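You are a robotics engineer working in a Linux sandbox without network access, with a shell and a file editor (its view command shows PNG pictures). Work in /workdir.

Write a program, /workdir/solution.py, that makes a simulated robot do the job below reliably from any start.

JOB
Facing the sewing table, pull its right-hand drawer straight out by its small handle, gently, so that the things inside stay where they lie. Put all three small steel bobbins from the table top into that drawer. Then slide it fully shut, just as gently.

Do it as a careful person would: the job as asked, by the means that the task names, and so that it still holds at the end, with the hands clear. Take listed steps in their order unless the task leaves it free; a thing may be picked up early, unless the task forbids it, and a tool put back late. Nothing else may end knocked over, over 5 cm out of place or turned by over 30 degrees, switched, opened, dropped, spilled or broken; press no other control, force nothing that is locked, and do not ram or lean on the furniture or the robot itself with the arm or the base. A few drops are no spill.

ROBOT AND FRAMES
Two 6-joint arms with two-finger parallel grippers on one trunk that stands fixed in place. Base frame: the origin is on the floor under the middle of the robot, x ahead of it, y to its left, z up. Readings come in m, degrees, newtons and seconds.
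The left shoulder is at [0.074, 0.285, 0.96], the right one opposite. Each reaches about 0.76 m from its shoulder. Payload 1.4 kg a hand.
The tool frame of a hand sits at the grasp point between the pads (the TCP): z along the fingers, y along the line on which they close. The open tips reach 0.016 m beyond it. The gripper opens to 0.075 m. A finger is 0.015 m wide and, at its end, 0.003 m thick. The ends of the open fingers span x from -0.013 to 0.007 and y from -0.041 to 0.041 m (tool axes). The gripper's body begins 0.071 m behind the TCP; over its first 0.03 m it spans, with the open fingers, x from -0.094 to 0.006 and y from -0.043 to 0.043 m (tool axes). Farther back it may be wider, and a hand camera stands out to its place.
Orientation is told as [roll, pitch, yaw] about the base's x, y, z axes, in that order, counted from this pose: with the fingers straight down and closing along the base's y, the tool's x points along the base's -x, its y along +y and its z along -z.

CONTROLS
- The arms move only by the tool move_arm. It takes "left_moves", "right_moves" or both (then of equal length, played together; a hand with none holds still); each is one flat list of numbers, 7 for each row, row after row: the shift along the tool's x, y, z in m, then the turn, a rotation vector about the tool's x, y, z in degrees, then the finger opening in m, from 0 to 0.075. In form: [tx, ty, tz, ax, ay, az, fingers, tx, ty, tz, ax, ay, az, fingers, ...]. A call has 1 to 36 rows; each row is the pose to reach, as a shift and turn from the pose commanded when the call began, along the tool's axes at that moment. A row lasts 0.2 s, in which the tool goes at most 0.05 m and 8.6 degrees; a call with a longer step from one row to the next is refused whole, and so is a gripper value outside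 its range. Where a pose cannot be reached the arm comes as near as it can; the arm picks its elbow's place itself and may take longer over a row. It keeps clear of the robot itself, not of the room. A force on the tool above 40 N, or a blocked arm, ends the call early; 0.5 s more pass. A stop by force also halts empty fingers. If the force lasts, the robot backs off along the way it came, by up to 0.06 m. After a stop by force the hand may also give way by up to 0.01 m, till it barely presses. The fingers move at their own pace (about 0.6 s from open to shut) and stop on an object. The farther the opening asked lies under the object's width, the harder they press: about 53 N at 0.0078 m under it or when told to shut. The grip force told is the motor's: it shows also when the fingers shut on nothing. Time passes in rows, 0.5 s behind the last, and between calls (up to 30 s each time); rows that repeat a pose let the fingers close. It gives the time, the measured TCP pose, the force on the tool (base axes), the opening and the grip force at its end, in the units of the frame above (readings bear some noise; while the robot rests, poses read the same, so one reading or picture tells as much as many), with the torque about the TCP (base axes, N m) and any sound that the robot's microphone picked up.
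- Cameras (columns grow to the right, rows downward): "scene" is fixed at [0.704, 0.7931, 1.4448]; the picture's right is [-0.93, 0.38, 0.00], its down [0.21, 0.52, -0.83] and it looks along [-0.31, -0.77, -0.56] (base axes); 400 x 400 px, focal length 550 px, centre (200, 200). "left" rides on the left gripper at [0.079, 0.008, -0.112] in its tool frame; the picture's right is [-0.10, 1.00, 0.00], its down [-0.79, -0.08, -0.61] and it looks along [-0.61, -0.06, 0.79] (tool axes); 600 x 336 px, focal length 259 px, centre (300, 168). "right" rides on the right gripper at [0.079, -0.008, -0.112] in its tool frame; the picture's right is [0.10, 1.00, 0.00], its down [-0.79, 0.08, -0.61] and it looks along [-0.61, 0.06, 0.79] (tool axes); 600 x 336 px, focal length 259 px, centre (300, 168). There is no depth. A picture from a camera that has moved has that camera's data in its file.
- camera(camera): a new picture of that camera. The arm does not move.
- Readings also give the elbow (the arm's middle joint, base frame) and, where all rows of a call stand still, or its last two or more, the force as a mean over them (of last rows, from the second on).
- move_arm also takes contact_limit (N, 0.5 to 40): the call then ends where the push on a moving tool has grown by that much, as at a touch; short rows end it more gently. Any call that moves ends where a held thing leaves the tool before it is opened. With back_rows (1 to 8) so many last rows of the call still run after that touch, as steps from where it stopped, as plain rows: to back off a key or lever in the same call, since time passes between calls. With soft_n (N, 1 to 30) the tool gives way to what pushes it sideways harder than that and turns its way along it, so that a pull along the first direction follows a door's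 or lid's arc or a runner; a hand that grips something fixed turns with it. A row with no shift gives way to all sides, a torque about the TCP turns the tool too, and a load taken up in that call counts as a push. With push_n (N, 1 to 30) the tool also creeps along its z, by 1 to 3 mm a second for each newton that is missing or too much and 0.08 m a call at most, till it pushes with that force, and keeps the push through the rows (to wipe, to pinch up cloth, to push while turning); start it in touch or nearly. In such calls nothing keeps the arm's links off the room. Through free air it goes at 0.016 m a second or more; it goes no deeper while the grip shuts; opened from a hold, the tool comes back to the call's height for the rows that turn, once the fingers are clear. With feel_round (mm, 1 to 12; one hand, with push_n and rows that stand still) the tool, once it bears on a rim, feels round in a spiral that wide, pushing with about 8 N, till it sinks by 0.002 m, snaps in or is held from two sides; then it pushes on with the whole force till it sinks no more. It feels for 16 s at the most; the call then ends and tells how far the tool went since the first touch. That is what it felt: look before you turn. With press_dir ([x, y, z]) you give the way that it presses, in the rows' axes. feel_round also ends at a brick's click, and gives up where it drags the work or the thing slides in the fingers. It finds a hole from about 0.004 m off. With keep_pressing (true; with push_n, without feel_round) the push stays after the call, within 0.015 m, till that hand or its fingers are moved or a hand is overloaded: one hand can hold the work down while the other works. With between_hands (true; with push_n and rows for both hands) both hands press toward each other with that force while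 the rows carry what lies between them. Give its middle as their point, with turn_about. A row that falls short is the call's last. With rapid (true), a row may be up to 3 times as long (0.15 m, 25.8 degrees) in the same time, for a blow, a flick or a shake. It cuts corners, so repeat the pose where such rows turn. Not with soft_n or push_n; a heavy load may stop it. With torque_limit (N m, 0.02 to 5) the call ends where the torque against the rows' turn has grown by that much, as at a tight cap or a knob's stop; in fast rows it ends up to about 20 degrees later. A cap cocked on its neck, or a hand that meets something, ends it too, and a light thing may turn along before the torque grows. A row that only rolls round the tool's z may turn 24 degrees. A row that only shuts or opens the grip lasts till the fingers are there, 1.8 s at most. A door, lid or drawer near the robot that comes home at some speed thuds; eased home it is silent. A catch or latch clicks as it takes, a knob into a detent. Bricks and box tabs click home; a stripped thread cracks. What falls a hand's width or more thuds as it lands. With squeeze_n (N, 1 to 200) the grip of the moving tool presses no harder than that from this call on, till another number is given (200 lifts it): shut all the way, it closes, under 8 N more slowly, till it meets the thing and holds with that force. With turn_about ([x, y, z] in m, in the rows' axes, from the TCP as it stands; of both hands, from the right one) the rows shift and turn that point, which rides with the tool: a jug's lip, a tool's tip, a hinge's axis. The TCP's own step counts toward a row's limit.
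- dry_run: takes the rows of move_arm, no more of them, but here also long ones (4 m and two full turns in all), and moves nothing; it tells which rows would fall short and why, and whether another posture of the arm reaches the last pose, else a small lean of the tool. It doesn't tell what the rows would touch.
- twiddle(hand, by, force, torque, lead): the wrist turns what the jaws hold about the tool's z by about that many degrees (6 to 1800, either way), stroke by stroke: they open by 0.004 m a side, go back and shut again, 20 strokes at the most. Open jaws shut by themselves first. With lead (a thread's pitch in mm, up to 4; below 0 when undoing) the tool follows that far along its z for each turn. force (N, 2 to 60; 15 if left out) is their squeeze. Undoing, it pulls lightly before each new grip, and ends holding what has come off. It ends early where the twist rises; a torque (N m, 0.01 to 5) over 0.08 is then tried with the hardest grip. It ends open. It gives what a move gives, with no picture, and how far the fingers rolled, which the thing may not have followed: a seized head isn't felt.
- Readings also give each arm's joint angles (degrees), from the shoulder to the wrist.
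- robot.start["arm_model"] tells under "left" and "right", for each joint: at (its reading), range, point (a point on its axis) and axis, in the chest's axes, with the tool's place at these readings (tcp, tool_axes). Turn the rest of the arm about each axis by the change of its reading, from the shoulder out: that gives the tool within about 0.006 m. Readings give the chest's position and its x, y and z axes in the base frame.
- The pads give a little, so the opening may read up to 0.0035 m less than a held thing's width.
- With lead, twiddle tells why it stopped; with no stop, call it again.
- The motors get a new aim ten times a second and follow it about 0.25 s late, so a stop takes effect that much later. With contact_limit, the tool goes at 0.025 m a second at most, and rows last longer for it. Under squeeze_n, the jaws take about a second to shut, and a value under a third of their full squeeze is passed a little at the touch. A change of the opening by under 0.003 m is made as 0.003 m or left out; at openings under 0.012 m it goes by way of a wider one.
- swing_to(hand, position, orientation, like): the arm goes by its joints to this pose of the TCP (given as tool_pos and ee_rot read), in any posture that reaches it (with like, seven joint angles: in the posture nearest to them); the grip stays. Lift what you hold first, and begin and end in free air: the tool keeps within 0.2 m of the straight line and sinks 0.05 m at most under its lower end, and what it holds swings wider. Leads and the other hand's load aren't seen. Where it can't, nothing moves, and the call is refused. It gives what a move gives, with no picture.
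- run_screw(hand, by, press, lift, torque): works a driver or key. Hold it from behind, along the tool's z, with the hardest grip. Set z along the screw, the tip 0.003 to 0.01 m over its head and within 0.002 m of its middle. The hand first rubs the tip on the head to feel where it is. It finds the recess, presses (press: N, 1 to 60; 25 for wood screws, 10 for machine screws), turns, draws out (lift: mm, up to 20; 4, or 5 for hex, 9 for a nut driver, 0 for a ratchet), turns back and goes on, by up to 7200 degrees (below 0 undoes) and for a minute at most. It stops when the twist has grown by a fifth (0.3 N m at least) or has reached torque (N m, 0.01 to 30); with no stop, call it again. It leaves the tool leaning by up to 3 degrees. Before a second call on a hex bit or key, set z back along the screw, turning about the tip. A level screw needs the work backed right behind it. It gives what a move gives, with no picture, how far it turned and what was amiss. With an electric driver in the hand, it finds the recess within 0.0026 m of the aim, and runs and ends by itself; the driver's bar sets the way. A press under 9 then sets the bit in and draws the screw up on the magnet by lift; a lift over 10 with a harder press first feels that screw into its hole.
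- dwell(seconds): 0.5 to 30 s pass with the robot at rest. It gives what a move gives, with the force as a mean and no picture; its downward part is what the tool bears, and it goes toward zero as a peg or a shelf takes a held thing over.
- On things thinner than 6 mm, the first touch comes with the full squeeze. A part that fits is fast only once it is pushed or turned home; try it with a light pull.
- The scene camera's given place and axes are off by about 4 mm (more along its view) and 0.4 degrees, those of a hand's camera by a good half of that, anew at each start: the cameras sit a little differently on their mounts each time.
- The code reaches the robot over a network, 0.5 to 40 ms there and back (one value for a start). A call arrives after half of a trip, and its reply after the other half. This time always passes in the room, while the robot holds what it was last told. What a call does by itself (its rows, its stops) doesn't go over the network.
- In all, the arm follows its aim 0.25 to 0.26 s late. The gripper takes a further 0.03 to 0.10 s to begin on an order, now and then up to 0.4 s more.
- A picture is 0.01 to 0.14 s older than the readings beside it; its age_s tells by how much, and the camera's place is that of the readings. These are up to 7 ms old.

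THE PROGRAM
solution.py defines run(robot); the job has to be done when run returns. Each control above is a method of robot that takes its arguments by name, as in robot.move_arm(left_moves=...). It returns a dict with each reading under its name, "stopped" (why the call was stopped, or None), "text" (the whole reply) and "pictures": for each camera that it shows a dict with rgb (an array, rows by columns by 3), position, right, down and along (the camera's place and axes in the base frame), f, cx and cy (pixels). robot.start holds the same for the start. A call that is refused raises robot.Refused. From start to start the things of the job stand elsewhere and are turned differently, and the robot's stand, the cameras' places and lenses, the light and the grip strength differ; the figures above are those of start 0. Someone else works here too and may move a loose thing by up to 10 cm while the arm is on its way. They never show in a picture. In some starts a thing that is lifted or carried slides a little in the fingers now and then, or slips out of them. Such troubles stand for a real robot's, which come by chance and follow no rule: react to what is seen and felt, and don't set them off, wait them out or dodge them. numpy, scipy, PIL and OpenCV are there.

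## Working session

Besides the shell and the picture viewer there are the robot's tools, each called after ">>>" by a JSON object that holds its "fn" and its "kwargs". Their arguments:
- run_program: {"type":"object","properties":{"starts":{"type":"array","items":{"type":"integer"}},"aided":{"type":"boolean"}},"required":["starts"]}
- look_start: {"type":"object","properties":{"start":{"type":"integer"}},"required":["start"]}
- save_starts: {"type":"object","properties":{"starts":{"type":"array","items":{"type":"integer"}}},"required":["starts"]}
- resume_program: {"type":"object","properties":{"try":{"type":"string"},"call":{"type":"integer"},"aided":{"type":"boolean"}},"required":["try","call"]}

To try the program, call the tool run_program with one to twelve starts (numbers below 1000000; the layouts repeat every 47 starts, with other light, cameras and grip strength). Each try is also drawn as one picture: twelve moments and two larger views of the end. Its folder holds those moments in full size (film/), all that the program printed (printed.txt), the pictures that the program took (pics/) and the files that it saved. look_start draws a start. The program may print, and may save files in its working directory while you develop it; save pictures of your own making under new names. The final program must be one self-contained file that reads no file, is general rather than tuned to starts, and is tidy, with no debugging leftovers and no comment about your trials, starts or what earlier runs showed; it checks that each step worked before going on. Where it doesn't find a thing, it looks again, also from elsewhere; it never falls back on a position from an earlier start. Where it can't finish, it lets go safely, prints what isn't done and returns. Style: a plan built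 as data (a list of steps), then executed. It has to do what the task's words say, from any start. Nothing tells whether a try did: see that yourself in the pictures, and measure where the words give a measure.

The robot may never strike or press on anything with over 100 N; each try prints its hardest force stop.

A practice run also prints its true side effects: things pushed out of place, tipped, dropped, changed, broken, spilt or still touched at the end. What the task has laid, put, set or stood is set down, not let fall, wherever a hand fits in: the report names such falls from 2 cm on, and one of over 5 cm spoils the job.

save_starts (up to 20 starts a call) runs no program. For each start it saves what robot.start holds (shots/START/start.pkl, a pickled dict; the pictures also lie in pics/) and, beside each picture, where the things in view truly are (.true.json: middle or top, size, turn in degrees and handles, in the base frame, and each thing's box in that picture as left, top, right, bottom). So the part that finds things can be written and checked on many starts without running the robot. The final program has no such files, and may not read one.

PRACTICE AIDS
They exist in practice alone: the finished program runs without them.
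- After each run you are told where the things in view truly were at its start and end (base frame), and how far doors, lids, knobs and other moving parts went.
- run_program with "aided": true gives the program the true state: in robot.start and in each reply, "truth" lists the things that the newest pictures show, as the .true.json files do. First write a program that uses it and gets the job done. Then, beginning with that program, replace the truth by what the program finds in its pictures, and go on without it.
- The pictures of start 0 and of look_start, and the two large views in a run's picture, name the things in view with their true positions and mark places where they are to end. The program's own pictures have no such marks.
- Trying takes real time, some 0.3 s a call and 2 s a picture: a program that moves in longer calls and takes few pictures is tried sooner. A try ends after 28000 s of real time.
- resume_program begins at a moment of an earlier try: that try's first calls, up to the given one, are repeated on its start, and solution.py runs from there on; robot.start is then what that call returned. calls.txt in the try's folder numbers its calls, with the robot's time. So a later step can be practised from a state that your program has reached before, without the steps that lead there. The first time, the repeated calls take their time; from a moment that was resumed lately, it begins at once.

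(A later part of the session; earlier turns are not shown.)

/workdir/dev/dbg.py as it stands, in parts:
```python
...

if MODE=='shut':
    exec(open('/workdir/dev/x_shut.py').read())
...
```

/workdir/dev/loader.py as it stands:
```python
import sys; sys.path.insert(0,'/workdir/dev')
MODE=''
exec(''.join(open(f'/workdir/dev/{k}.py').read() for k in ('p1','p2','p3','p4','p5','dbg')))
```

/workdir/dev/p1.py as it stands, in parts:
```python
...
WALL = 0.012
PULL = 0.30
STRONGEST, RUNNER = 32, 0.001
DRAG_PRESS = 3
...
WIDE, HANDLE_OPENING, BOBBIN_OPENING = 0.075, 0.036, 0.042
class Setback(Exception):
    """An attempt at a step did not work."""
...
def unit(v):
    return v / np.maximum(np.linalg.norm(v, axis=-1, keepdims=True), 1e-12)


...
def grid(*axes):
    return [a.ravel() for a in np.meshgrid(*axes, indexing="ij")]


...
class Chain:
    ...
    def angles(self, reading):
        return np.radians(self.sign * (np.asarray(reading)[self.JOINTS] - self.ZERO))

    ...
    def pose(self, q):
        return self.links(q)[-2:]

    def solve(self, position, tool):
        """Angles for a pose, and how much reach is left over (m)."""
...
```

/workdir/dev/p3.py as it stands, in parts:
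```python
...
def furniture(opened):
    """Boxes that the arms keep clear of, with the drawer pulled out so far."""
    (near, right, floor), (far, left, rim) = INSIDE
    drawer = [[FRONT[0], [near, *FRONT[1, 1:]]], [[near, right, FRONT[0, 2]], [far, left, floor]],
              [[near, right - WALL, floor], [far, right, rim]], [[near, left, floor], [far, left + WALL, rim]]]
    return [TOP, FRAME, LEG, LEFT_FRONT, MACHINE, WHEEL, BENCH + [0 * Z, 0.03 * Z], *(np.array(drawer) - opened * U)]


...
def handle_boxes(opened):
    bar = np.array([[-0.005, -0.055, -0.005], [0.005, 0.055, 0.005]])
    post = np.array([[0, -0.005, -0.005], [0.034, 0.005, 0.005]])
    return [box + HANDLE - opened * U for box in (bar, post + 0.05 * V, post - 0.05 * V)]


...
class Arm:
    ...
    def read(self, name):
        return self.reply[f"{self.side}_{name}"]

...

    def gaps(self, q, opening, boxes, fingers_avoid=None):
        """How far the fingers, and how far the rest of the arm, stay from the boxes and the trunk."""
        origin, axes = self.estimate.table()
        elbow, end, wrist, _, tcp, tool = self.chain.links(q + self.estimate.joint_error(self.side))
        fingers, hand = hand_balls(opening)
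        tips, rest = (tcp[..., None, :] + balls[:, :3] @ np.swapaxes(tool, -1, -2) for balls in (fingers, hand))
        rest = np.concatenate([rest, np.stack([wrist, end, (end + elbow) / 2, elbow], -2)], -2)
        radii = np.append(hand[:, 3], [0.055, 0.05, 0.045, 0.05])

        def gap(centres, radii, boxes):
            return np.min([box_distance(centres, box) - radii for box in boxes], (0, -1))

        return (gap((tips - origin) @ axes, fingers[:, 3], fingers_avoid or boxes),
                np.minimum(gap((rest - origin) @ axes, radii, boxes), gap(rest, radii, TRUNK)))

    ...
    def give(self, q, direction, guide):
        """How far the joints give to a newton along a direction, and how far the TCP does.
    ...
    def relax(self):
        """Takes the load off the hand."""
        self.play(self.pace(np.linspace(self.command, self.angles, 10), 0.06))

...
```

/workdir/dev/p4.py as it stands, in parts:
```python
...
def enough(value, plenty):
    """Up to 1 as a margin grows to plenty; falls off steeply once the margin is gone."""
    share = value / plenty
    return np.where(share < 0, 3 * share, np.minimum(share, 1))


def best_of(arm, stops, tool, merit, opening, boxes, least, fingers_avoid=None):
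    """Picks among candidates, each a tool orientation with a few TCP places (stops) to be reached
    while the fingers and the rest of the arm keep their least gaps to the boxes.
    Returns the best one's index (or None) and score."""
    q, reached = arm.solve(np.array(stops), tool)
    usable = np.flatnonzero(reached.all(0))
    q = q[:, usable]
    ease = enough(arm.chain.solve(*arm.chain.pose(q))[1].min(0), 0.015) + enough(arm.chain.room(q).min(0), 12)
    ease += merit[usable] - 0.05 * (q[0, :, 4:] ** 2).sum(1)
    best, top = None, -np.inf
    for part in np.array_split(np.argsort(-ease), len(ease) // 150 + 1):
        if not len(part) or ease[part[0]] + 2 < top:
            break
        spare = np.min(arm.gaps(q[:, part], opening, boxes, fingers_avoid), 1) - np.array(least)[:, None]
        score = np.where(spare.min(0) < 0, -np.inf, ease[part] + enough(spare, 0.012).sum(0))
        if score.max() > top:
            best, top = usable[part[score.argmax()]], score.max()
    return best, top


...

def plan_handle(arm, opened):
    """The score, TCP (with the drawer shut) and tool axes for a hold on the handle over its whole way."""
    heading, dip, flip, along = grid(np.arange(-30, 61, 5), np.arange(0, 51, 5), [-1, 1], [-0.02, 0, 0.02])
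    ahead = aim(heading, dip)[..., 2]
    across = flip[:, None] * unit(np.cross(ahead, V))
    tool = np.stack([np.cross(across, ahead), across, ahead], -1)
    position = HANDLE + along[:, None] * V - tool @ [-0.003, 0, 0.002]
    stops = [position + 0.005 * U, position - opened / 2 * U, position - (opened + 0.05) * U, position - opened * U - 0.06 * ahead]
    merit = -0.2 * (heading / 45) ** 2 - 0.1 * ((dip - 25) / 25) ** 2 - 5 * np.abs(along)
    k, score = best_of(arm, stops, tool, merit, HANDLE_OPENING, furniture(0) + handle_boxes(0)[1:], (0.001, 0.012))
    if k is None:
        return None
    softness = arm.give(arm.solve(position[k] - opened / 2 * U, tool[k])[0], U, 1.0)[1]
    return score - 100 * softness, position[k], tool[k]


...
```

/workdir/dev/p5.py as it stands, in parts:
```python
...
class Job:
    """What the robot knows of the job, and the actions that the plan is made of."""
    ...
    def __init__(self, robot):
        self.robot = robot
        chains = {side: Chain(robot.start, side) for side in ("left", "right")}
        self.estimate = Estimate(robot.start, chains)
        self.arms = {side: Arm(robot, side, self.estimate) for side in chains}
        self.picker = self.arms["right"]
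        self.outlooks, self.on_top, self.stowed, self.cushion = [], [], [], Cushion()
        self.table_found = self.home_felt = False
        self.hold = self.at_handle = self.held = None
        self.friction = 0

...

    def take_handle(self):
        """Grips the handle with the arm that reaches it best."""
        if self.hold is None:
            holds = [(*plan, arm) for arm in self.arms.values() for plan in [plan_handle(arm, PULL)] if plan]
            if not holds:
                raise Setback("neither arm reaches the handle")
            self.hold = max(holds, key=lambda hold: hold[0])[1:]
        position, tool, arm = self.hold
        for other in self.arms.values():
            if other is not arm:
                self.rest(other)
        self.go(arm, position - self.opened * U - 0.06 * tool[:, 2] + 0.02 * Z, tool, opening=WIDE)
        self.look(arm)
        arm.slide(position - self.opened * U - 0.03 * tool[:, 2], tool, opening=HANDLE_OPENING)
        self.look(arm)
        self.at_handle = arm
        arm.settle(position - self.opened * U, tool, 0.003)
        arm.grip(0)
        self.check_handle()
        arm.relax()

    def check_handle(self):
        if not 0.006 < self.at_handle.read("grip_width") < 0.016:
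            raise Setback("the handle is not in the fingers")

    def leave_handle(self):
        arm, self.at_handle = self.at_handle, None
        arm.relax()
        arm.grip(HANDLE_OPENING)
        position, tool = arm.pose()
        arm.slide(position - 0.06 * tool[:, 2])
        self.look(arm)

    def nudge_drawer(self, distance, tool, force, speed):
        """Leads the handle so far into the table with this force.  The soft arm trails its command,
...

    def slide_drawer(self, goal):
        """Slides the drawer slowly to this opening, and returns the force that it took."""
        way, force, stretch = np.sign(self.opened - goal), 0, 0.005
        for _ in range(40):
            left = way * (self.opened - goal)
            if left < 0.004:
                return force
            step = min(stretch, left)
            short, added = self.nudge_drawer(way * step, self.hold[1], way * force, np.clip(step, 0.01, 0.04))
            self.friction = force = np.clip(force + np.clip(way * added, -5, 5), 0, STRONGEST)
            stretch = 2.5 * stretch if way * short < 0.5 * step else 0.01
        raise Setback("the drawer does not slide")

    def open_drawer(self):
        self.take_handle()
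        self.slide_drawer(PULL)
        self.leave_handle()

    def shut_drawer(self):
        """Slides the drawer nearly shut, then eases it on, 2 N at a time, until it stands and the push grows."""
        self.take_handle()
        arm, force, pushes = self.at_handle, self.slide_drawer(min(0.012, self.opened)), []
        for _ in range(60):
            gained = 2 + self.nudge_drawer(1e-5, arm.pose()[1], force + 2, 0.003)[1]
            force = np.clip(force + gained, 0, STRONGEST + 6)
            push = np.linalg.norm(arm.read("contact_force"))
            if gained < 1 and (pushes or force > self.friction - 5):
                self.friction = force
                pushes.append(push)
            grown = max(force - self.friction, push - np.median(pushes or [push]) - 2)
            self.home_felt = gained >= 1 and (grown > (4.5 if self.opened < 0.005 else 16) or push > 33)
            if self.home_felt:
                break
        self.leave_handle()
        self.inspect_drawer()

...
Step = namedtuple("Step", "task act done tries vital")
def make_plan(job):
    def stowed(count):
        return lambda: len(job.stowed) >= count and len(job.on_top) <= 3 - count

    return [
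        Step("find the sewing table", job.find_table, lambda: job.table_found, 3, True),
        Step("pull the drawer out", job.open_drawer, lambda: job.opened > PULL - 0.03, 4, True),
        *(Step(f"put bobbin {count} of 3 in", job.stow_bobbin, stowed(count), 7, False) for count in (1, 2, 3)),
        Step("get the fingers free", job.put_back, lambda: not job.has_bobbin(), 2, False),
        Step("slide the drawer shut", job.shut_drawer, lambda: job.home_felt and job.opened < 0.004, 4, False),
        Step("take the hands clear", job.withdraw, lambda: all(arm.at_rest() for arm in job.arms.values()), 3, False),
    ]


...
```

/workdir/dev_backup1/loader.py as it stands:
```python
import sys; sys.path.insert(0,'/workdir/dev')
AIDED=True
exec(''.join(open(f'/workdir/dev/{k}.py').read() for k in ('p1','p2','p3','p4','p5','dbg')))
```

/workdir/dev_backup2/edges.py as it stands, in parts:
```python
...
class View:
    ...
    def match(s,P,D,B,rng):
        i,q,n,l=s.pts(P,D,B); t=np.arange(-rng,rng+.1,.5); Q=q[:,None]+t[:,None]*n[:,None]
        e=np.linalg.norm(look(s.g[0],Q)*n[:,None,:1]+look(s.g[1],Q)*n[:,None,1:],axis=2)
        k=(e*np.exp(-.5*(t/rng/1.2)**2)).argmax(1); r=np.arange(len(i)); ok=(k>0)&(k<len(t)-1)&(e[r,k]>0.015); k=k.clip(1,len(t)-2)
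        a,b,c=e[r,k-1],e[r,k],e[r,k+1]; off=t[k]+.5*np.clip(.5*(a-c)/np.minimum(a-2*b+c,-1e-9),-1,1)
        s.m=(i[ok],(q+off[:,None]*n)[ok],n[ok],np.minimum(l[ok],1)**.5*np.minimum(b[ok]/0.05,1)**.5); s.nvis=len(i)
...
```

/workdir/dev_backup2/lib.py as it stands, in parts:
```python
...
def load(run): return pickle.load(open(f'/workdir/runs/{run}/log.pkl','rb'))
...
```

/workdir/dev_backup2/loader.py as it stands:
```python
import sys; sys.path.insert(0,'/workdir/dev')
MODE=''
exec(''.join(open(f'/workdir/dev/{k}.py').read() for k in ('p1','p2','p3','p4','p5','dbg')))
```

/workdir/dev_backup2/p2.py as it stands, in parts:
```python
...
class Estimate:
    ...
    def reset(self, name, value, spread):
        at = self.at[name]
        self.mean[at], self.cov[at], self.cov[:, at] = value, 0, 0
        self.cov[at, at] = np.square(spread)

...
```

>>> {"fn": "run_program", "kwargs": {"starts": [266,279], "aided": true}}

```text
start 266: the program ran to its end; ended at 864 s after 412 calls; force stops 0; side effects: none; picture: runs/029_start266/film.png
truly, at the start (base frame, m): sewing table right drawer middle [0.787, -0.281, 0.651], slid to 0.0 (shut 0.0, open 0.34); bobbin middle [0.735, -0.315, 0.757], turned -42.0 degrees; bobbin middle [0.613, -0.412, 0.757], turned -63.0 degrees; bobbin middle [0.55, -0.447, 0.757], turned 178.0 degrees; rough stone middle [0.364, -0.583, 0.865], turned 116.0 degrees; rough stone middle [0.406, -0.627, 0.864], turned -103.0 degrees; stone tray middle [0.332, -0.658, 0.862], turned -135.0 degrees; rough stone middle [0.353, -0.679, 0.864], turned 169.0 degrees; pin cushion middle [0.672, -0.502, 0.77]; rough stone middle [0.3, -0.732, 0.863], turned -176.0 degrees; stone tumbler power switch middle [0.488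, -0.75, 0.887], slid to -0.0 (shut 0.0, open 0.012); sewing machine power switch middle [0.817, -0.371, 0.844], slid to -0.0 (shut 0.0, open 0.012); sewing machine stitch dial middle [0.829, -0.348, 0.96], turned to 0.0 degrees (shut 0.0, open 180.0)
truly, at the end (base frame, m): sewing table right drawer middle [0.787, -0.281, 0.651], slid to 0.0 (shut 0.0, open 0.34); bobbin middle [0.735, -0.315, 0.757], turned -42.0 degrees; bobbin middle [0.613, -0.412, 0.757], turned -63.0 degrees; bobbin middle [0.55, -0.447, 0.757], turned 178.0 degrees; green patch middle [0.778, -0.188, 0.751], its own corners [[0.782, -0.081, 0.751], [0.675, -0.182, 0.751], [0.773, -0.291, 0.751], [0.881, -0.19, 0.751]], 100% lying open; sewing machine power switch middle [0.817, -0.371, 0.844], slid to -0.0 (shut 0.0, open 0.012); striped patch middle [0.934, -0.032, 0.751], its own corners [[0.938, 0.075, 0.751], [0.83, -0.026, 0.751], [0.929, -0.136, 0.751], [1.036, -0.034, 0.751]], 100% lying open; pin cushion middle [0.672, -0.502, 0.77]; sewing machine stitch dial middle [0.829, -0.348, 0.96], turned to 0.0 degrees (shut 0.0, open 180.0)
truly, parts that move: sewing table right drawer slides from 0 (shut) to 340 (open) mm: 0 at the start, 0 to 55.3 on the way, 0 at the end; stone tumbler power switch slides from 0 (shut) to 12 (open) mm: -0 at the start, -0 to -0 on the way, -0 at the end; sewing machine power switch slides from 0 (shut) to 12 (open) mm: -0 at the start, -0 to -0 on the way, -0 at the end; sewing machine stitch dial turns from 0 (shut) to 180 (open) degrees: 0 at the start, 0 to 0 on the way, 0 at the end; sewing machine hand wheel turns from 0 (shut) to 360 (open) degrees: -0 at the start, -0 to -0 on the way, -0 at the end
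note #37 heard: thud
cyc right 0.04 0.002 f 14.8 15.9 d 24.7 -> -0.0 THUD [1] [0.2]
cyc right 0.04 0.004 f 14.5 15.7 d 21.2 -> -0.0 - [] [-0.]
note #76 heard: thud
cyc right 0.04 0.008 f 15.3 16.3 d 23.3 -> -0.0 THUD [0] [0.4]
note #95 heard: thud
cyc right 0.04 0.016 f 15.1 16.3 d 24.0 -> -0.0 THUD [0] [0.]
note #114 heard: thud
cyc right 0.04 0.03 f 14.9 16.2 d 22.6 -> -0.0 THUD [0] [-0.2]
note #144 heard: thud
cyc right 0.002 0.003 f 15.2 16.2 d 22.6 -> -0.0 THUD [11] [-11.4 -10.7  -8.8  -7.1  -5.7  -4.   -1.5   0.6   0.5]
note #168 heard: thud
cyc right 0.005 0.003 f 14.8 16.0 d 21.9 -> -0.0 THUD [4] [-18.1 -12.9  -7.5  -2.8   0.1]
cyc right 0.001 0.003 f 14.9 16.0 d 21.9 -> -0.0 - [] [-5.5 -4.7 -3.9 -1.9 -0.8 -0.1 -0.1  0.1  0.2]
cyc right 0.04 0.002 f 14.7 15.9 d 23.3 -> -0.0 - [] [0.]
note #250 heard: thud
cyc right 0.04 0.004 f 14.8 16.2 d 23.3 -> -0.0 THUD [0] [-0.7]
note #269 heard: thud
cyc right 0.04 0.008 f 14.7 16.1 d 23.3 -> -0.0 THUD [0] [-0.6]
note #288 heard: thud
cyc right 0.04 0.016 f 15.2 16.3 d 23.3 -> -0.0 THUD [0] [0.]
note #307 heard: thud
cyc right 0.04 0.03 f 14.9 16.2 d 22.6 -> -0.0 THUD [0] [-0.1]
cyc right 0.002 0.003 f 14.8 16.1 d 21.2 -> -0.0 - [] [-12.6 -10.9  -8.6  -6.9  -4.4  -3.7  -0.5  -0.5  -0.5]
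note #361 heard: thud
cyc right 0.005 0.003 f 15.2 16.2 d 23.3 -> -0.0 THUD [4] [-17.9 -13.4  -8.9  -3.1   0.7   0.6]
note #405 heard: thud
cyc right 0.001 0.003 f 15.0 15.9 d 23.3 -> -0.0 THUD [24] [-5.2 -5.1 -2.5 -2.6 -2.6 -1.1 -0.1  0.7  0.7]
All steps are done.

start 279: the program ran to its end; ended at 310 s after 123 calls; force stops 0; side effects: none; picture: runs/029_start279/film.png
truly, at the start (base frame, m): sewing table right drawer middle [0.822, -0.175, 0.651], slid to 0.0 (shut 0.0, open 0.34); bobbin middle [0.698, -0.158, 0.757], turned -112.0 degrees; bobbin middle [0.658, -0.122, 0.757], turned 78.0 degrees; bobbin middle [0.536, -0.314, 0.757], turned -98.0 degrees; rough stone middle [0.399, -0.477, 0.865], turned 116.0 degrees; rough stone middle [0.345, -0.53, 0.863], turned 160.0 degrees; rough stone middle [0.442, -0.521, 0.864], turned -103.0 degrees; stone tray middle [0.368, -0.552, 0.862], turned -135.0 degrees; rough stone middle [0.388, -0.573, 0.864], turned 169.0 degrees; rough stone middle [0.335, -0.626, 0.863], turned -176.0 degrees; pin cushion middle [0.707, -0.396, 0.77]
truly, at the end (base frame, m): sewing table right drawer middle [0.822, -0.175, 0.651], slid to 0.0 (shut 0.0, open 0.34); bobbin middle [0.698, -0.158, 0.757], turned -112.0 degrees; bobbin middle [0.658, -0.122, 0.757], turned 78.0 degrees; bobbin middle [0.536, -0.314, 0.757], turned -98.0 degrees; green patch middle [0.814, -0.082, 0.751], its own corners [[0.818, 0.025, 0.751], [0.71, -0.076, 0.751], [0.809, -0.185, 0.751], [0.916, -0.084, 0.751]], 100% lying open; rough stone middle [0.399, -0.477, 0.865], turned 116.0 degrees; rough stone middle [0.345, -0.53, 0.863], turned 160.0 degrees; rough stone middle [0.442, -0.521, 0.864],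 turned -103.0 degrees; stone tray middle [0.368, -0.552, 0.862], turned -135.0 degrees; rough stone middle [0.388, -0.573, 0.864], turned 169.0 degrees; sewing machine power switch middle [0.852, -0.265, 0.844], slid to -0.0 (shut 0.0, open 0.012); rough stone middle [0.293, -0.583, 0.863], turned 64.0 degrees; striped patch middle [0.969, 0.074, 0.751], its own corners [[0.973, 0.181, 0.751], [0.866, 0.08, 0.751], [0.964, -0.03, 0.751], [1.071, 0.072, 0.751]], 100% lying open; pin cushion middle [0.707, -0.396, 0.77]; rough stone middle [0.335, -0.626, 0.863], turned -176.0 degrees; stone tumbler power switch middle [0.523, -0.643, 0.887], slid to -0.0 (shut 0.0, open 0.012)
truly, parts that move: sewing table right drawer slides from 0 (shut) to 340 (open) mm: 0 at the start, 0 to 68 on the way, 0 at the end; stone tumbler power switch slides from 0 (shut) to 12 (open) mm: -0 at the start, -0 to -0 on the way, -0 at the end; sewing machine power switch slides from 0 (shut) to 12 (open) mm: -0 at the start, -0 to -0 on the way, -0 at the end; sewing machine stitch dial turns from 0 (shut) to 180 (open) degrees: 0 at the start, 0 to 0 on the way, 0 at the end
cyc left 0.04 0.002 f 11.8 19.8 d 22.6 -> -0.0 THUD [1] [-3.4]
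cyc left 0.04 0.004 f 9.3 20.1 d 32.5 -> -0.0 THUD [0] [-5.1]
note #58 heard: thud
cyc left 0.04 0.008 f 6.4 19.2 d 26.9 -> -0.0 THUD [0] [-6.9]
note #70 heard: thud
cyc left 0.04 0.016 f 7.8 17.5 d 31.1 -> -0.0 THUD [0] [-3.5]
note #82 heard: thud
cyc left 0.04 0.03 f 7.6 12.9 d 26.9 -> -0.0 THUD [0] [-0.6]
note #108 heard: thud
cyc left 0.002 0.003 f 12.8 13.8 d 36.8 -> -0.0 THUD [13] [ -9.   -7.1  -3.8 -10.9  -1.6  -5.  -10.   -1.4  -1.8]
While trying to x: the left arm does not reach a pose.
While trying to free the hands: the left arm was stopped (stopped in row 7 (left hand): the arm was blocked (hand on something outside); the commanded pose is now the measured one).
All steps are done.
```

```bash
cd /workdir; sed -n 1,22p runs/029_start279/trace.txt | cut -c1-150; echo ...; tail -42 runs/029_start279/trace.txt | cut -c1-150
```

```text
#9 found True [676.6 -30.4 -44.8]
#10 slide left [-47.5 -36.1 725.2] err [-1.1 -2.  -2.6] F [-8.1 -2.7  4.9] w 75.0 
#11  table left (28, 21) dr -1.6 place [678.3 -31.1 -45. ]
#12 slide left [-23.2 -29.7 688. ] err [-1.1 -1.2 -0.9] F [-6.9 -1.3  3.8] w 36.0 
#13  table left (44, 28) dr -1.8 place [679.9 -32.2 -45. ]
#14 slide left [  0.7 -23.4 670.8] err [ 0.5 -3.3 -0.5] F [-2.3 -0.8  1.5] w 36.0 
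#15 slide left [  0.7 -23.4 670.8] err [-0.2 -1.4 -1.1] F [-13.4  -5.5   7.3] w 36.0 
#16 grip 0 0.0107 54.6 [  5.2 -22.2 677. ] dip 34
#19 bear [-5. -0. -0.] f [-0. -0. -0.] at [  5.1 -20.3 677. ] F [ 15.6   4.  -11.1] rot [-0.6 -2.1  2. ]
#20 bear [-10.  -0.  -0.] f [-5. -0. -0.] at [ -2.3 -19.3 675.6] F [11.  -0.4 -8.9] rot [-0.5 -1.2  1.9]
#21 bear [-25.  -0.  -0.] f [-9.1 -0.  -0. ] at [-27.  -18.  671.6] F [ 19.4   3.5 -13.4] rot [-0.7 -0.5  1.9]
#22 bear [-26.9  -0.   -0. ] f [-9.5 -0.  -0. ] at [-49.9 -18.4 671.5] F [ 21.7   4.5 -15.1] rot [-0.8 -0.6  1.8]
#23 bear [-4.1 -0.  -0. ] f [-14.4  -0.   -0. ] at [-53.2 -18.5 670.3] F [ 17.8   1.3 -12. ] rot [-1.2 -0.4  1.3]
#25 bear [5. 0. 0.] f [0. 0. 0.] at [-51.2 -21.4 668.9] F [-16.4  -5.   11. ] rot [-2.5  0.5  0.5]
#26 bear [10.  0.  0.] f [3.6 0.  0. ] at [-46.4 -21.6 669.3] F [-11.   -0.7   8.6] rot [-2.6  0.5  0.1]
#27 bear [10.  0.  0.] f [8.6 0.  0. ] at [-40.6 -21.4 668.4] F [-20.   -3.5  11.3] rot [-2.5  0.3  0. ]
#28 bear [24.9  0.   0. ] f [13.5  0.   0. ] at [-14.6 -21.8 670.7] F [-23.8  -5.2  13. ] rot [-1.2 -0.8  0.6]
#32 bear [25.6  0.   0. ] f [11.8  0.   0. ] at [  4.6 -19.8 678.5] F [-10.5   2.    9.9] rot [-1.9  2.3 -1. ]
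cyc left 0.04 0.002 f 11.8 19.8 d 22.6 -> -0.0 THUD [1] [-3.4]
#35 bear [-5. -0. -0.] f [-0. -0. -0.] at [ -1.1 -19.  673. ] F [ 17.7   4.9 -11.5] rot [-0.2 -1.   0.3]
#36 bear [-12.5  -0.   -0. ] f [-0. -0. -0.] at [-12.3 -16.8 669.7] F [ 18.2   5.  -11.4] rot [-0.1 -1.   0.7]
#37 bear [-31.2  -0.   -0. ] f [-1.8 -0.  -0. ] at [-40.6 -15.2 667.8] F [ 17.8   4.3 -12.8] rot [-0.1 -0.9  1.2]
...
#76 bear [-13.4  -0.   -0. ] f [-3. -0. -0.] at [-47.1 -13.7 665.9] F [ 17.7   3.7 -12.3] rot [ 0.  -0.8  1.1]
#78 bear [5. 0. 0.] f [0. 0. 0.] at [-44.5 -16.6 664.5] F [-17.   -6.9  11.8] rot [-0.7  0.8  0.3]
#79 bear [10.  0.  0.] f [3.5 0.  0. ] at [-38.1 -17.5 664. ] F [-19.3  -5.5  11.9] rot [-0.8  1.2  0.1]
#80 bear [25.  0.  0.] f [7.7 0.  0. ] at [-13.  -18.5 666.2] F [-24.2  -6.2  14.8] rot [-0.6  0.1  0.1]
note #82 heard: thud
#82 bear [29.9  0.   0. ] f [7.6 0.  0. ] at [ 13.2 -17.5 688.8] F [-7.4  1.6  9.8] rot [-0.3 -0.1 -0.1] heard: thud
cyc left 0.04 0.03 f 7.6 12.9 d 26.9 -> -0.0 THUD [0] [-0.6]
#85 bear [-5. -0. -0.] f [-0. -0. -0.] at [  1.4 -17.  670.8] F [ 17.8   6.1 -10.4] rot [ 0.3 -2.1  0.7]
#86 bear [-10.  -0.  -0.] f [-5. -0. -0.] at [ -7.2 -15.5 668.7] F [ 16.    4.3 -11.6] rot [ 0.  -1.1  0.8]
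#87 bear [-25.  -0.  -0.] f [-7.1 -0.  -0. ] at [-31.1 -13.9 665.6] F [ 18.7   4.2 -12.2] rot [-0.1 -0.4  0.9]
#88 bear [-27.4  -0.   -0. ] f [-8.6 -0.  -0. ] at [-56.4 -14.1 665.3] F [ 18.5   2.8 -11.6] rot [-0.2 -0.4  0.9]
#90 bear [5. 0. 0.] f [0. 0. 0.] at [-54.2 -17.4 664.1] F [-15.6  -4.9  10. ] rot [-0.8  0.5  0.1]
#91 bear [10.  0.  0.] f [4. 0. 0.] at [-49.3 -17.6 663.1] F [-19.3  -4.9  12.3] rot [-1.   1.2 -0. ]
#92 bear [10.  0.  0.] f [9. 0. 0.] at [-40.2 -17.4 664. ] F [-19.7  -4.3  11.5] rot [-0.8  0.3 -0.1]
#93 bear [20.4  0.   0. ] f [10.  0.  0.] at [-21.9 -18.2 663.8] F [-25.4  -5.9  14.5] rot [-0.8  0.2  0. ]
#95 bear [2. 0. 0.] f [12.8  0.   0. ] at [-19.7 -17.8 665.1] F [-19.7  -4.1  11.9] rot [-0.6 -0.   0.2]
#96 bear [2. 0. 0.] f [12.6  0.   0. ] at [-17.4 -17.5 665.9] F [-18.6  -3.1  12.1] rot [-0.4 -0.1  0.3]
#97 bear [2. 0. 0.] f [12.1  0.   0. ] at [-15.5 -17.8 666.1] F [-18.5  -3.3  10.3] rot [-0.4 -0.1  0.3]
#98 bear [2. 0. 0.] f [12.2  0.   0. ] at [-14.5 -18.4 666.2] F [-18.7  -2.8   9.5] rot [-0.4 -0.1  0.3]
#99 bear [2. 0. 0.] f [13.6  0.   0. ] at [-11.6 -18.  667.3] F [-25.5  -5.5  14.1] rot [-0.3 -0.2  0.4]
#100 bear [2. 0. 0.] f [12.4  0.   0. ] at [ -9.4 -18.2 667.5] F [-16.5  -2.4   8.5] rot [-0.4 -0.2  0.5]
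#101 bear [2. 0. 0.] f [12.1  0.   0. ] at [ -6.8 -19.5 668.4] F [-17.9  -2.3  10.7] rot [-0.3 -0.2  0.3]
#102 bear [2. 0. 0.] f [11.3  0.   0. ] at [ -6.1 -19.2 668.5] F [-18.8  -2.6  10.1] rot [-0.3 -0.2  0.3]
#103 bear [2. 0. 0.] f [13.1  0.   0. ] at [ -3.7 -19.4 669.5] F [-17.7  -3.4  10.1] rot [-0.3 -0.3  0.4]
#104 bear [2. 0. 0.] f [12.5  0.   0. ] at [  0.  -20.3 671.3] F [-10.3  -1.4   6.8] rot [-0.2 -0.4  0.3]
#105 bear [2. 0. 0.] f [9.9 0.  0. ] at [  1.6 -20.7 671.2] F [-17.8  -3.4   9.9] rot [-0.2 -0.3  0.3]
#106 bear [2. 0. 0.] f [10.5  0.   0. ] at [  5.8 -21.2 672.7] F [-5.3  0.2  4.9] rot [-0.2 -0.4  0.3]
#107 bear [2. 0. 0.] f [7.2 0.  0. ] at [  7.7 -21.6 673.8] F [-9.9 -1.   7.2] rot [-0.1 -0.1  0.2]
note #108 heard: thud
#108 bear [2. 0. 0.] f [7.4 0.  0. ] at [ 11.  -23.  676.1] F [-1.9  1.8  2.6] rot [-0.2  0.   0. ] heard: thud
#110 bear [2. 0. 0.] f [5.4 0.  0. ] at [  3.9 -20.4 669.5] F [-3.9  0.8  1.7] rot [-0.8  3.   0.5]
#111 bear [2. 0. 0.] f [17.1  0.   0. ] at [ 13.2 -22.3 673.7] F [-8.4 -0.9  4.7] rot [ 0.5 -2.5  1. ]
#112 bear [2. 0. 0.] f [4. 0. 0.] at [  9.8 -22.3 673.2] F [-1.3  0.4  0.5] rot [-0.1  0.8  0.7]
#114 bear [2. 0. 0.] f [11.9  0.   0. ] at [  4.9 -19.9 668.3] F [-6.4  1.2  5.4] rot [-0.4  2.7  1.2]
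#115 bear [2. 0. 0.] f [21.2  0.   0. ] at [ 13.4 -22.4 674.6] F [-5.9  0.3  6.4] rot [ 0.6 -0.6  1.4]
#116 bear [1.8 0.  0. ] f [10.4  0.   0. ] at [ 13.1 -22.8 675.5] F [ 4.9  4.  -1.8] rot [ 0.4 -0.2  1.2]
cyc left 0.002 0.003 f 12.8 13.8 d 36.8 -> -0.0 THUD [13] [ -9.   -7.1  -3.8 -10.9  -1.6  -5.  -10.   -1.4  -1.8]
#119 bear [-5. -0. -0.] f [-0. -0. -0.] at [ 11.1 -18.4 674.1] F [20.6  5.3 -4.4] rot [ 0.4 -0.4  1.2]
While trying to x: the left arm does not reach a pose.
#122 grip 0.036 0.0361 0.0 [  4.8 -20.5 663.9] dip 37
While trying to free the hands: the left arm was stopped (stopped in row 7 (left hand): the arm was blocked (hand on something outside); the commanded
All steps are done.
```

```bash
cd /workdir; cat dev/t_pull.py; python3 - <<'E'
import sys; sys.path.insert(0,'/workdir/dev')
from lib import *
log=load('029_start279')
for i in list(range(13,22))+list(range(96,124)):
    n,k,o=log[i]
    if n=='move_arm': print(i,o['left_joint angles'],o['left_tool_pos'],len(k['left_moves'])//7,[l[:200] for l in o['text'].split('\n') if not l.startswith(('left','right','chest','time'))])
E
```

```text
from lib import *
d=pickle.load(open('../shots/0/start.pkl','rb')); L=pickle.load(open('layouts.pkl','rb')); job=Job(types.SimpleNamespace(start=d))
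def hd(t): return f'h{np.degrees(np.arctan2(t[1,2],t[0,2])):.0f}d{np.degrees(np.arcsin(-t[2,2])):.0f}'
from collections import Counter
for H,n in sorted(Counter(tuple(np.round(L[s][0][:2],3)) for s in range(47)).items()):
    job.estimate.reset('table',[H[0],H[1],-np.pi/4],[.01,.01,.01]); out=[]
    for op in (.25,.28,.30,.32):
        out.append('/'.join('-' if p is None else '%.1f %s'%(p[0],hd(p[2])) for arm in job.arms.values() for p in [plan_handle(arm,op)]))
    print('%.3f %.3f'%H,n,*out,sep=' | ')
14 [27.1, 97.6, 0.0, 34.2, -4.6, 87.1, 79.7] [0.6502, -0.0597, 0.6566] 7 []
15 [26.9, 97.9, 0.0, 33.4, -3.6, 87.0, 80.3] [0.651, -0.0577, 0.6558] 4 []
16 [26.8, 98.2, 0.0, 32.0, -3.6, 86.9, 81.4] [0.6559, -0.0593, 0.6629] 2 []
17 [26.9, 98.1, 0.0, 32.9, -5.0, 86.9, 82.2] [0.6556, -0.061, 0.6634] 5 []
18 [26.9, 98.1, 0.0, 33.0, -5.2, 86.9, 82.8] [0.6555, -0.061, 0.6629] 4 []
19 [26.9, 97.4, 0.0, 34.8, -6.9, 88.0, 82.0] [0.6573, -0.0585, 0.6628] 11 []
20 [26.6, 94.9, 0.0, 39.8, -8.5, 87.9, 81.5] [0.6528, -0.052, 0.6611] 9 []
21 [25.6, 88.6, 0.0, 54.5, -16.1, 87.1, 80.9] [0.6373, -0.0336, 0.6573] 9 []
96 [25.6, 92.8, 0.0, 46.1, -11.6, 86.0, 79.6] [0.6437, -0.0405, 0.6521] 7 []
97 [25.7, 93.3, 0.0, 44.9, -10.9, 86.1, 79.7] [0.6451, -0.0422, 0.6527] 7 []
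98 [25.8, 93.5, 0.0, 44.4, -10.6, 86.2, 79.7] [0.6453, -0.0431, 0.6528] 7 []
99 [25.9, 94.2, 0.0, 42.6, -9.6, 86.4, 79.8] [0.6466, -0.0455, 0.6531] 7 []
100 [26.0, 94.9, 0.0, 41.0, -8.7, 86.5, 79.9] [0.6487, -0.0472, 0.654] 7 []
101 [26.2, 95.5, 0.0, 39.5, -7.9, 86.6, 79.9] [0.6498, -0.0489, 0.6545] 7 []
102 [26.2, 95.8, 0.0, 38.8, -7.5, 86.6, 79.9] [0.6504, -0.0498, 0.6549] 7 []
103 [26.3, 96.5, 0.0, 37.1, -6.6, 86.7, 80.0] [0.6517, -0.0516, 0.6557] 8 []
104 [26.5, 97.6, 0.0, 34.3, -5.0, 86.8, 80.0] [0.6534, -0.0545, 0.6565] 7 []
105 [26.6, 98.4, 0.0, 32.5, -3.9, 86.9, 80.1] [0.6543, -0.0559, 0.6574] 9 []
106 [26.8, 100.3, 0.0, 28.1, -1.5, 87.1, 80.2] [0.6568, -0.0593, 0.659] 7 []
107 [26.9, 101.6, 0.0, 24.8, 0.8, 87.2, 80.1] [0.6573, -0.0614, 0.6603] 11 []
108 [27.1, 104.4, 0.0, 18.3, 4.6, 87.2, 80.1] [0.6589, -0.0642, 0.6622] 7 ['heard: thud']
109 [26.8, 105.6, 0.0, 15.0, 9.7, 87.6, 79.9] [0.6554, -0.0567, 0.6554] 36 []
110 [26.8, 105.5, 0.0, 15.2, 9.6, 87.6, 79.9] [0.6553, -0.0568, 0.6553] 1 []
111 [27.3, 103.4, 0.0, 23.2, -2.0, 88.1, 80.9] [0.6615, -0.0652, 0.66] 32 []
112 [27.2, 105.4, 0.0, 16.3, 6.3, 88.0, 80.3] [0.6585, -0.0624, 0.6595] 28 []
113 [27.0, 105.3, 0.0, 15.9, 8.8, 88.3, 80.1] [0.6559, -0.0574, 0.6548] 36 []
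114 [27.0, 105.9, 0.0, 14.9, 9.1, 88.5, 80.2] [0.6562, -0.0574, 0.6543] 18 []
115 [27.5, 109.5, 0.0, 8.8, 8.1, 88.9, 80.7] [0.6605, -0.0652, 0.6603] 31 []
116 [27.5, 108.8, 0.0, 9.6, 8.5, 88.8, 80.6] [0.6601, -0.0651, 0.6614] 33 []
118 [27.4, 108.3, 0.0, 10.6, 8.2, 88.7, 80.5] [0.6601, -0.0641, 0.6608] 5 []
119 [27.0, 109.9, 0.0, 7.9, 8.9, 88.3, 80.4] [0.6618, -0.0608, 0.6599] 9 []
120 [27.0, 110.0, 0.0, 7.8, 9.0, 88.3, 80.4] [0.6613, -0.0604, 0.6589] 10 []
121 [27.1, 108.4, 0.0, 10.3, 8.6, 88.4, 80.4] [0.6608, -0.0616, 0.6606] 5 []
122 [26.9, 108.5, 0.0, 11.3, 9.3, 87.9, 80.2] [0.6561, -0.0571, 0.6502] 2 []
123 [26.7, 109.4, 0.0, 8.1, 12.9, 87.9, 79.8] [0.6546, -0.0548, 0.6518] 7 ['stops so far: 1', 'stopped in row 7 (left hand): the arm was blocked (hand on something outside); the commanded pose is now the measured one']
```

```bash
cd /workdir; cp dev/loader.py solution.py; cat > dev/t_pull2.py <<'E'
from lib import *
d=pickle.load(open('../shots/0/start.pkl','rb')); L=pickle.load(open('layouts.pkl','rb')); job=Job(types.SimpleNamespace(start=d))
from collections import Counter
def info(arm,p):
    if p is None: return '%-28s'%'-'
    s,pos,t=p; q=arm.solve(pos,t)[0]
    return '%4.1f h%3.0f d%2.0f sp%3.0f g%.1f'%(s,np.degrees(np.arctan2(t[1,2],t[0,2])),np.degrees(np.arcsin(-t[2,2])),arm.chain.solve(*arm.chain.pose(q))[1]*1e3,arm.give(q,U,RUNNER)[1]*1e3)+'    '
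def plan2(arm, near, far):
    heading, dip, flip, along = grid(np.arange(-30, 61, 5), np.arange(0, 51, 5), [-1, 1], [-0.02, 0, 0.02])
    ahead = aim(heading, dip)[..., 2]
    across = flip[:, None] * unit(np.cross(ahead, V))
    tool = np.stack([np.cross(across, ahead), across, ahead], -1)
    position = HANDLE + along[:, None] * V - tool @ [-0.003, 0, 0.002]
    stops = [position - near * U, position - far / 2 * U, position - (far + 0.03) * U, position - far * U - 0.06 * ahead]
    merit = -0.2 * (heading / 45) ** 2 - 0.1 * ((dip - 20) / 25) ** 2 - 5 * np.abs(along)
    k, score = best_of(arm, stops, tool, merit, HANDLE_OPENING, furniture(-min(near,0.005)*0) + handle_boxes(0)[1:], (-0.02, 0.012))
    if k is None: return None
    softness = arm.give(arm.solve(position[k] - far / 2 * U, tool[k])[0], U, 1.0)[1]
    return score - 100 * softness, position[k], tool[k]
for H,n in sorted(Counter(tuple(np.round(L[s][0][:2],3)) for s in range(47)).items()):
    job.estimate.reset('table',[H[0],H[1],-np.pi/4],[.01,.01,.01]); out=[]
    for f in (lambda a: plan_handle(a,.3), lambda a: plan2(a,-.012,.04)):
        out.append(''.join(info(arm,f(arm)) for arm in job.arms.values()))
    print('%.3f %6.3f'%H,n,*out,sep='|')
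E
cd dev; python3 t_pull2.py
```

```text
0.605 -0.099|3| 2.7 h -5 d35 sp 17 g1.0     1.6 h 40 d40 sp 75 g3.2    | 3.6 h  0 d20 sp 30 g0.6     3.5 h 15 d30 sp 21 g3.0    
0.640 -0.135|3|-                            2.7 h 35 d30 sp 66 g2.6    |-                            3.5 h 15 d25 sp 17 g2.8    
0.640 -0.064|18| 2.7 h  5 d35 sp 16 g0.8     1.5 h 45 d35 sp 65 g3.3    | 3.6 h 10 d20 sp 29 g0.5     3.4 h 30 d25 sp 22 g3.2    
0.640  0.007|14| 3.5 h -5 d15 sp 26 g1.1    -                           | 3.6 h  0 d25 sp 40 g1.0     3.1 h 40 d25 sp 24 g3.6    
0.676 -0.099|1|-                            2.5 h 40 d30 sp 48 g2.8    |-                            3.3 h 35 d25 sp 23 g2.8    
0.676 -0.029|4| 2.3 h  5 d30 sp 10 g0.7    -                           | 3.5 h  0 d25 sp 25 g0.4     3.1 h 40 d25 sp 17 g3.3    
0.711 -0.064|3|-                            2.0 h 50 d20 sp 26 g2.7    |-                            2.9 h 45 d20 sp 17 g2.8    
0.711  0.077|1| 3.1 h 10 d20 sp 18 g0.9    -                           | 3.5 h 25 d25 sp 27 g0.6    -                           
```

```bash
cd /workdir; rm -rf dev_backup3; mkdir dev_backup3; cp dev/p?.py dev/dbg.py dev_backup3/; cat dev/ed.py; python3 - <<'E'
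import sys; sys.path.insert(0,'/workdir/dev')
import os; os.chdir('/workdir/dev')
def sub(f,a,b):
    s=open(f).read(); assert s.count(a)==1,(f,a,s.count(a)); open(f,'w').write(s.replace(a,b))
sub('p1.py',"PULL = 0.30\n","PULL, AJAR = 0.30, 0.04\n")
sub('p3.py','''    def gaps(self, q, opening''','''    def spare(self, q):
        """How much reach is left over at these motor angles."""
        return self.chain.solve(*self.chain.pose(q))[1]

    def gaps(self, q, opening''')
sub('p4.py',"enough(arm.chain.solve(*arm.chain.pose(q))[1].min(0), 0.015)","enough(arm.spare(q).min(0), 0.015)")
sub('p4.py','''def plan_handle(arm, opened):
    """The score, TCP (with the drawer shut) and tool axes for a hold on the handle over its whole way."""''',
'''def plan_handle(arm, start, goal):
    """The score, TCP (with the drawer shut) and tool axes for a hold on the handle that leads the drawer
    from one opening to another.  Pushing takes spare reach, since the hand gives under the load."""
    least, most = sorted([max(start, 0), goal])''')
sub('p4.py','''    stops = [position + 0.005 * U, position - opened / 2 * U, position - (opened + 0.05) * U, position - opened * U - 0.06 * ahead]
    merit = -0.2 * (heading / 45) ** 2 - 0.1 * ((dip - 25) / 25) ** 2 - 5 * np.abs(along)
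    k, score = best_of(arm, stops, tool, merit, HANDLE_OPENING, furniture(0) + handle_boxes(0)[1:], (0.001, 0.012))
''','''    inner, outer = position - least * U, position - most * U
    stops = [inner + 0.005 * U, (inner + outer) / 2, outer - 0.05 * U, outer - 0.06 * ahead]
    merit = -0.2 * (heading / 45) ** 2 - 0.1 * ((dip - 25) / 25) ** 2 - 5 * np.abs(along)
    if goal <= start:
        merit += enough(arm.spare(arm.solve(inner, tool)[0]), 0.035)
    k, score = best_of(arm, stops, tool, merit, HANDLE_OPENING, furniture(least) + handle_boxes(least)[1:], (0.001, 0.012))
''')
sub('p4.py',"arm.solve(position[k] - opened / 2 * U, tool[k])","arm.solve(stops[1][k], tool[k])")
sub('p5.py','''    def take_handle(self):
        """Grips the handle with the arm that reaches it best."""
        if self.hold is None:
            holds = [(*plan, arm) for arm in self.arms.values() for plan in [plan_handle(arm, PULL)] if plan]
            if not holds:
                raise Setback("neither arm reaches the handle")
            self.hold = max(holds, key=lambda hold: hold[0])[1:]
        position, tool, arm = self.hold
''','''    def take_handle(self, goal):
        """Grips the handle with the arm that best leads the drawer to this opening.  Returns the tool axes."""
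        holds = [(*plan, arm) for arm in self.arms.values() for plan in [plan_handle(arm, self.opened, goal)] if plan]
        if not holds:
            raise Setback("neither arm reaches the handle")
        _, position, tool, arm = max(holds, key=lambda hold: hold[0])
''')
sub('p5.py','''        self.check_handle()
        arm.relax()
''','''        self.check_handle()
        arm.relax()
        return tool
''')
sub('p5.py',"self.hold = self.at_handle = self.held = None","self.at_handle = self.held = None")
sub('p5.py',"def slide_drawer(self, goal):","def slide_drawer(self, goal, tool):")
sub('p5.py',"self.nudge_drawer(way * step, self.hold[1], way","self.nudge_drawer(way * step, tool, way")
sub('p5.py','''    def open_drawer(self):
        self.take_handle()
        self.slide_drawer(PULL)
        self.leave_handle()

    def shut_drawer(self):
        """Slides the drawer nearly shut, then eases it on, 2 N at a time, until it stands and the push grows."""
        self.take_handle()
        arm, force, pushes = self.at_handle, self.slide_drawer(min(0.012, self.opened)), []
''','''    def move_drawer(self, goal):
        self.slide_drawer(goal, self.take_handle(goal))
        self.leave_handle()

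    def ease_home(self):
        """Slides the drawer nearly shut, then eases it on, 2 N at a time, until it stands and the push grows."""
        tool = self.take_handle(min(0, self.opened))
        arm, force, pushes = self.at_handle, self.slide_drawer(min(0.01, self.opened), tool), []
''')
sub('p5.py',"self.nudge_drawer(1e-5, arm.pose()[1], force + 2","self.nudge_drawer(1e-5, tool, force + 2")
sub('p5.py','''Step("pull the drawer out", job.open_drawer, lambda''','''Step("pull the drawer out", lambda: job.move_drawer(PULL), lambda''')
sub('p5.py','''        Step("slide the drawer shut", job.shut_drawer, lambda''','''        Step("slide the drawer in", lambda: job.move_drawer(AJAR), lambda: job.opened < AJAR + 0.03, 3, False),
        Step("ease the drawer fully shut", job.ease_home, lambda''')
E
cat > dev/t_pull2.py <<'E'
from lib import *
d=pickle.load(open('../shots/0/start.pkl','rb')); L=pickle.load(open('layouts.pkl','rb')); job=Job(types.SimpleNamespace(start=d))
from collections import Counter
def info(arm,p,o):
    if p is None: return '%-24s'%'-'
    s,pos,t=p; q=arm.solve(pos-o*U,t)[0]
    return '%3.1f h%3.0f d%2.0f sp%3.0f g%.1f'%(s,np.degrees(np.arctan2(t[1,2],t[0,2])),np.degrees(np.arcsin(-t[2,2])),arm.spare(q)*1e3,arm.give(q,U,RUNNER)[1]*1e3)+' '
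for H,n in sorted(Counter(tuple(np.round(L[s][0][:2],3)) for s in range(47)).items()):
    job.estimate.reset('table',[H[0],H[1],-np.pi/4],[.01,.01,.01]); out=[]
    for a,b in ((0,.3),(.29,.04),(.045,0)):
        out.append(''.join(info(arm,plan_handle(arm,a,b),min(a,b)) for arm in job.arms.values()))
    print('%.3f %6.3f %2d'%(*H,n),*out,sep='|')
E
cd dev; python3 t_pull2.py
```

```text
def sub(f,a,b,n=1):
    f='/workdir/dev/'+f; s=open(f).read(); assert s.count(a)==n,(f,a,s.count(a)); open(f,'w').write(s.replace(a,b))
0.605 -0.099  3|2.7 h -5 d35 sp 17 g1.0 1.6 h 40 d40 sp 75 g3.2 |4.1 h-15 d25 sp 41 g1.2 3.5 h 40 d40 sp 83 g3.4 |4.4 h  5 d15 sp 39 g0.5 4.2 h 20 d 5 sp 77 g2.7 
0.640 -0.135  3|-                       2.7 h 35 d30 sp 66 g2.6 |3.4 h-15 d35 sp 27 g0.6 3.7 h 30 d30 sp 64 g2.8 |-                       4.3 h 15 d 5 sp 59 g2.4 
0.640 -0.064 18|2.7 h  5 d35 sp 16 g0.8 1.5 h 45 d35 sp 65 g3.3 |4.2 h-10 d25 sp 33 g1.2 3.3 h 50 d35 sp 63 g3.7 |4.4 h  0 d15 sp 34 g0.4 4.2 h 20 d 5 sp 38 g3.0 
0.640  0.007 14|3.5 h -5 d15 sp 26 g1.1 -                       |4.5 h-10 d15 sp 46 g1.4 -                       |4.5 h  0 d15 sp 35 g1.0 3.9 h 30 d 5 sp 36 g3.8 
0.676 -0.099  1|-                       2.5 h 40 d30 sp 48 g2.8 |3.3 h -5 d35 sp 21 g0.6 3.5 h 45 d25 sp 53 g3.0 |-                       4.1 h 25 d 5 sp 33 g2.8 
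0.676 -0.029  4|2.3 h  5 d30 sp 10 g0.7 -                       |4.1 h  0 d25 sp 31 g1.0 2.9 h 60 d40 sp 38 g4.7 |4.1 h  0 d15 sp 27 g0.4 3.7 h 30 d 5 sp 27 g3.4 
0.711 -0.064  3|-                       2.0 h 50 d20 sp 26 g2.7 |3.0 h -5 d30 sp 19 g0.4 3.4 h 50 d20 sp 36 g3.0 |-                       3.3 h 30 d10 sp 24 g2.9 
0.711  0.077  1|3.1 h 10 d20 sp 18 g0.9 -                       |4.4 h  5 d15 sp 36 g1.1 -                       |4.3 h  0 d15 sp 36 g0.6 -                       
```

```bash
cd /workdir/dev; python3 - <<'E'
import pickle,numpy as np,collections
L=pickle.load(open('layouts.pkl','rb')); d=collections.defaultdict(list)
for s in range(47): d[tuple(np.round(L[s][0][:2],3).tolist())].append(s)
for k in sorted(d): print(k,d[k])
s=open('dbg.py').read()
if "MODE=='drawer'" not in s:
    s=s.replace("if MODE=='shut':","""if MODE=='drawer':
    _mp=make_plan
    def make_plan(job): return [s for s in _mp(job) if 'bobbin' not in s.task]
if MODE=='shut':""")
    open('dbg.py','w').write(s)
E
cat > t_ease.py <<'E'
import sys,glob,re
for r in sorted(glob.glob('/workdir/runs/%s_*'%sys.argv[1])):
    L=open(r+'/trace.txt').read().split('\n'); out=[]
    for i,l in enumerate(L):
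        m=re.match(r'#\d+ grip 0 (\S+) \S+ \[(.*)\] dip (\S+)',l)
        if m and float(m[2].split()[2])<700 and 'bear' in ''.join(L[i+1:i+3]):
            j=i+1
            while j<len(L) and 'grip 0.036' not in L[j]: j+=1
            b=[x for x in L[i+1:j] if ' bear ' in x]; n=[x for x in b if 'bear [0. 0. 0.]' in x]
            if not b: continue
            F=max(sum(float(v)**2 for v in re.search(r' F \[(.*?)\]',x)[1].split())**.5 for x in b)
            dr=[re.search(r'dr (\S+)',x)[1] for x in L[:i] if ' table ' in x][-1]
            side=[x.split()[2] for x in L[:i] if ' slide ' in x][-1]
            e=re.search(r' f \[ ?(\S+).* at \[ *(\S+)',b[-1])
            out.append(f"{side[0]} d{m[3]} dr{dr} n{len(b)-len(n)}+{len(n)} f{e[1]} u{e[2]} F{F:.0f}"+(' THUD' if any('thud' in x for x in b) else ''))
    print(r[-8:],*out,'end',[re.search(r'dr (\S+)',x)[1] for x in L if ' table ' in x][-1],sep=' | ')
E
cd ..; sed "s/MODE=''/MODE='drawer'/" dev/loader.py > solution.py
```

```text
(0.605, -0.099) [14, 28, 38]
(0.64, -0.135) [15, 26, 31]
(0.64, -0.064) [0, 3, 7, 8, 9, 10, 12, 20, 21, 24, 27, 29, 35, 37, 40, 42, 43, 45]
(0.64, 0.007) [2, 5, 6, 16, 18, 22, 23, 25, 30, 32, 33, 34, 36, 46]
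(0.676, -0.099) [41]
(0.676, -0.029) [4, 19, 39, 44]
(0.711, -0.064) [11, 13, 17]
(0.711, 0.077) [1]
```

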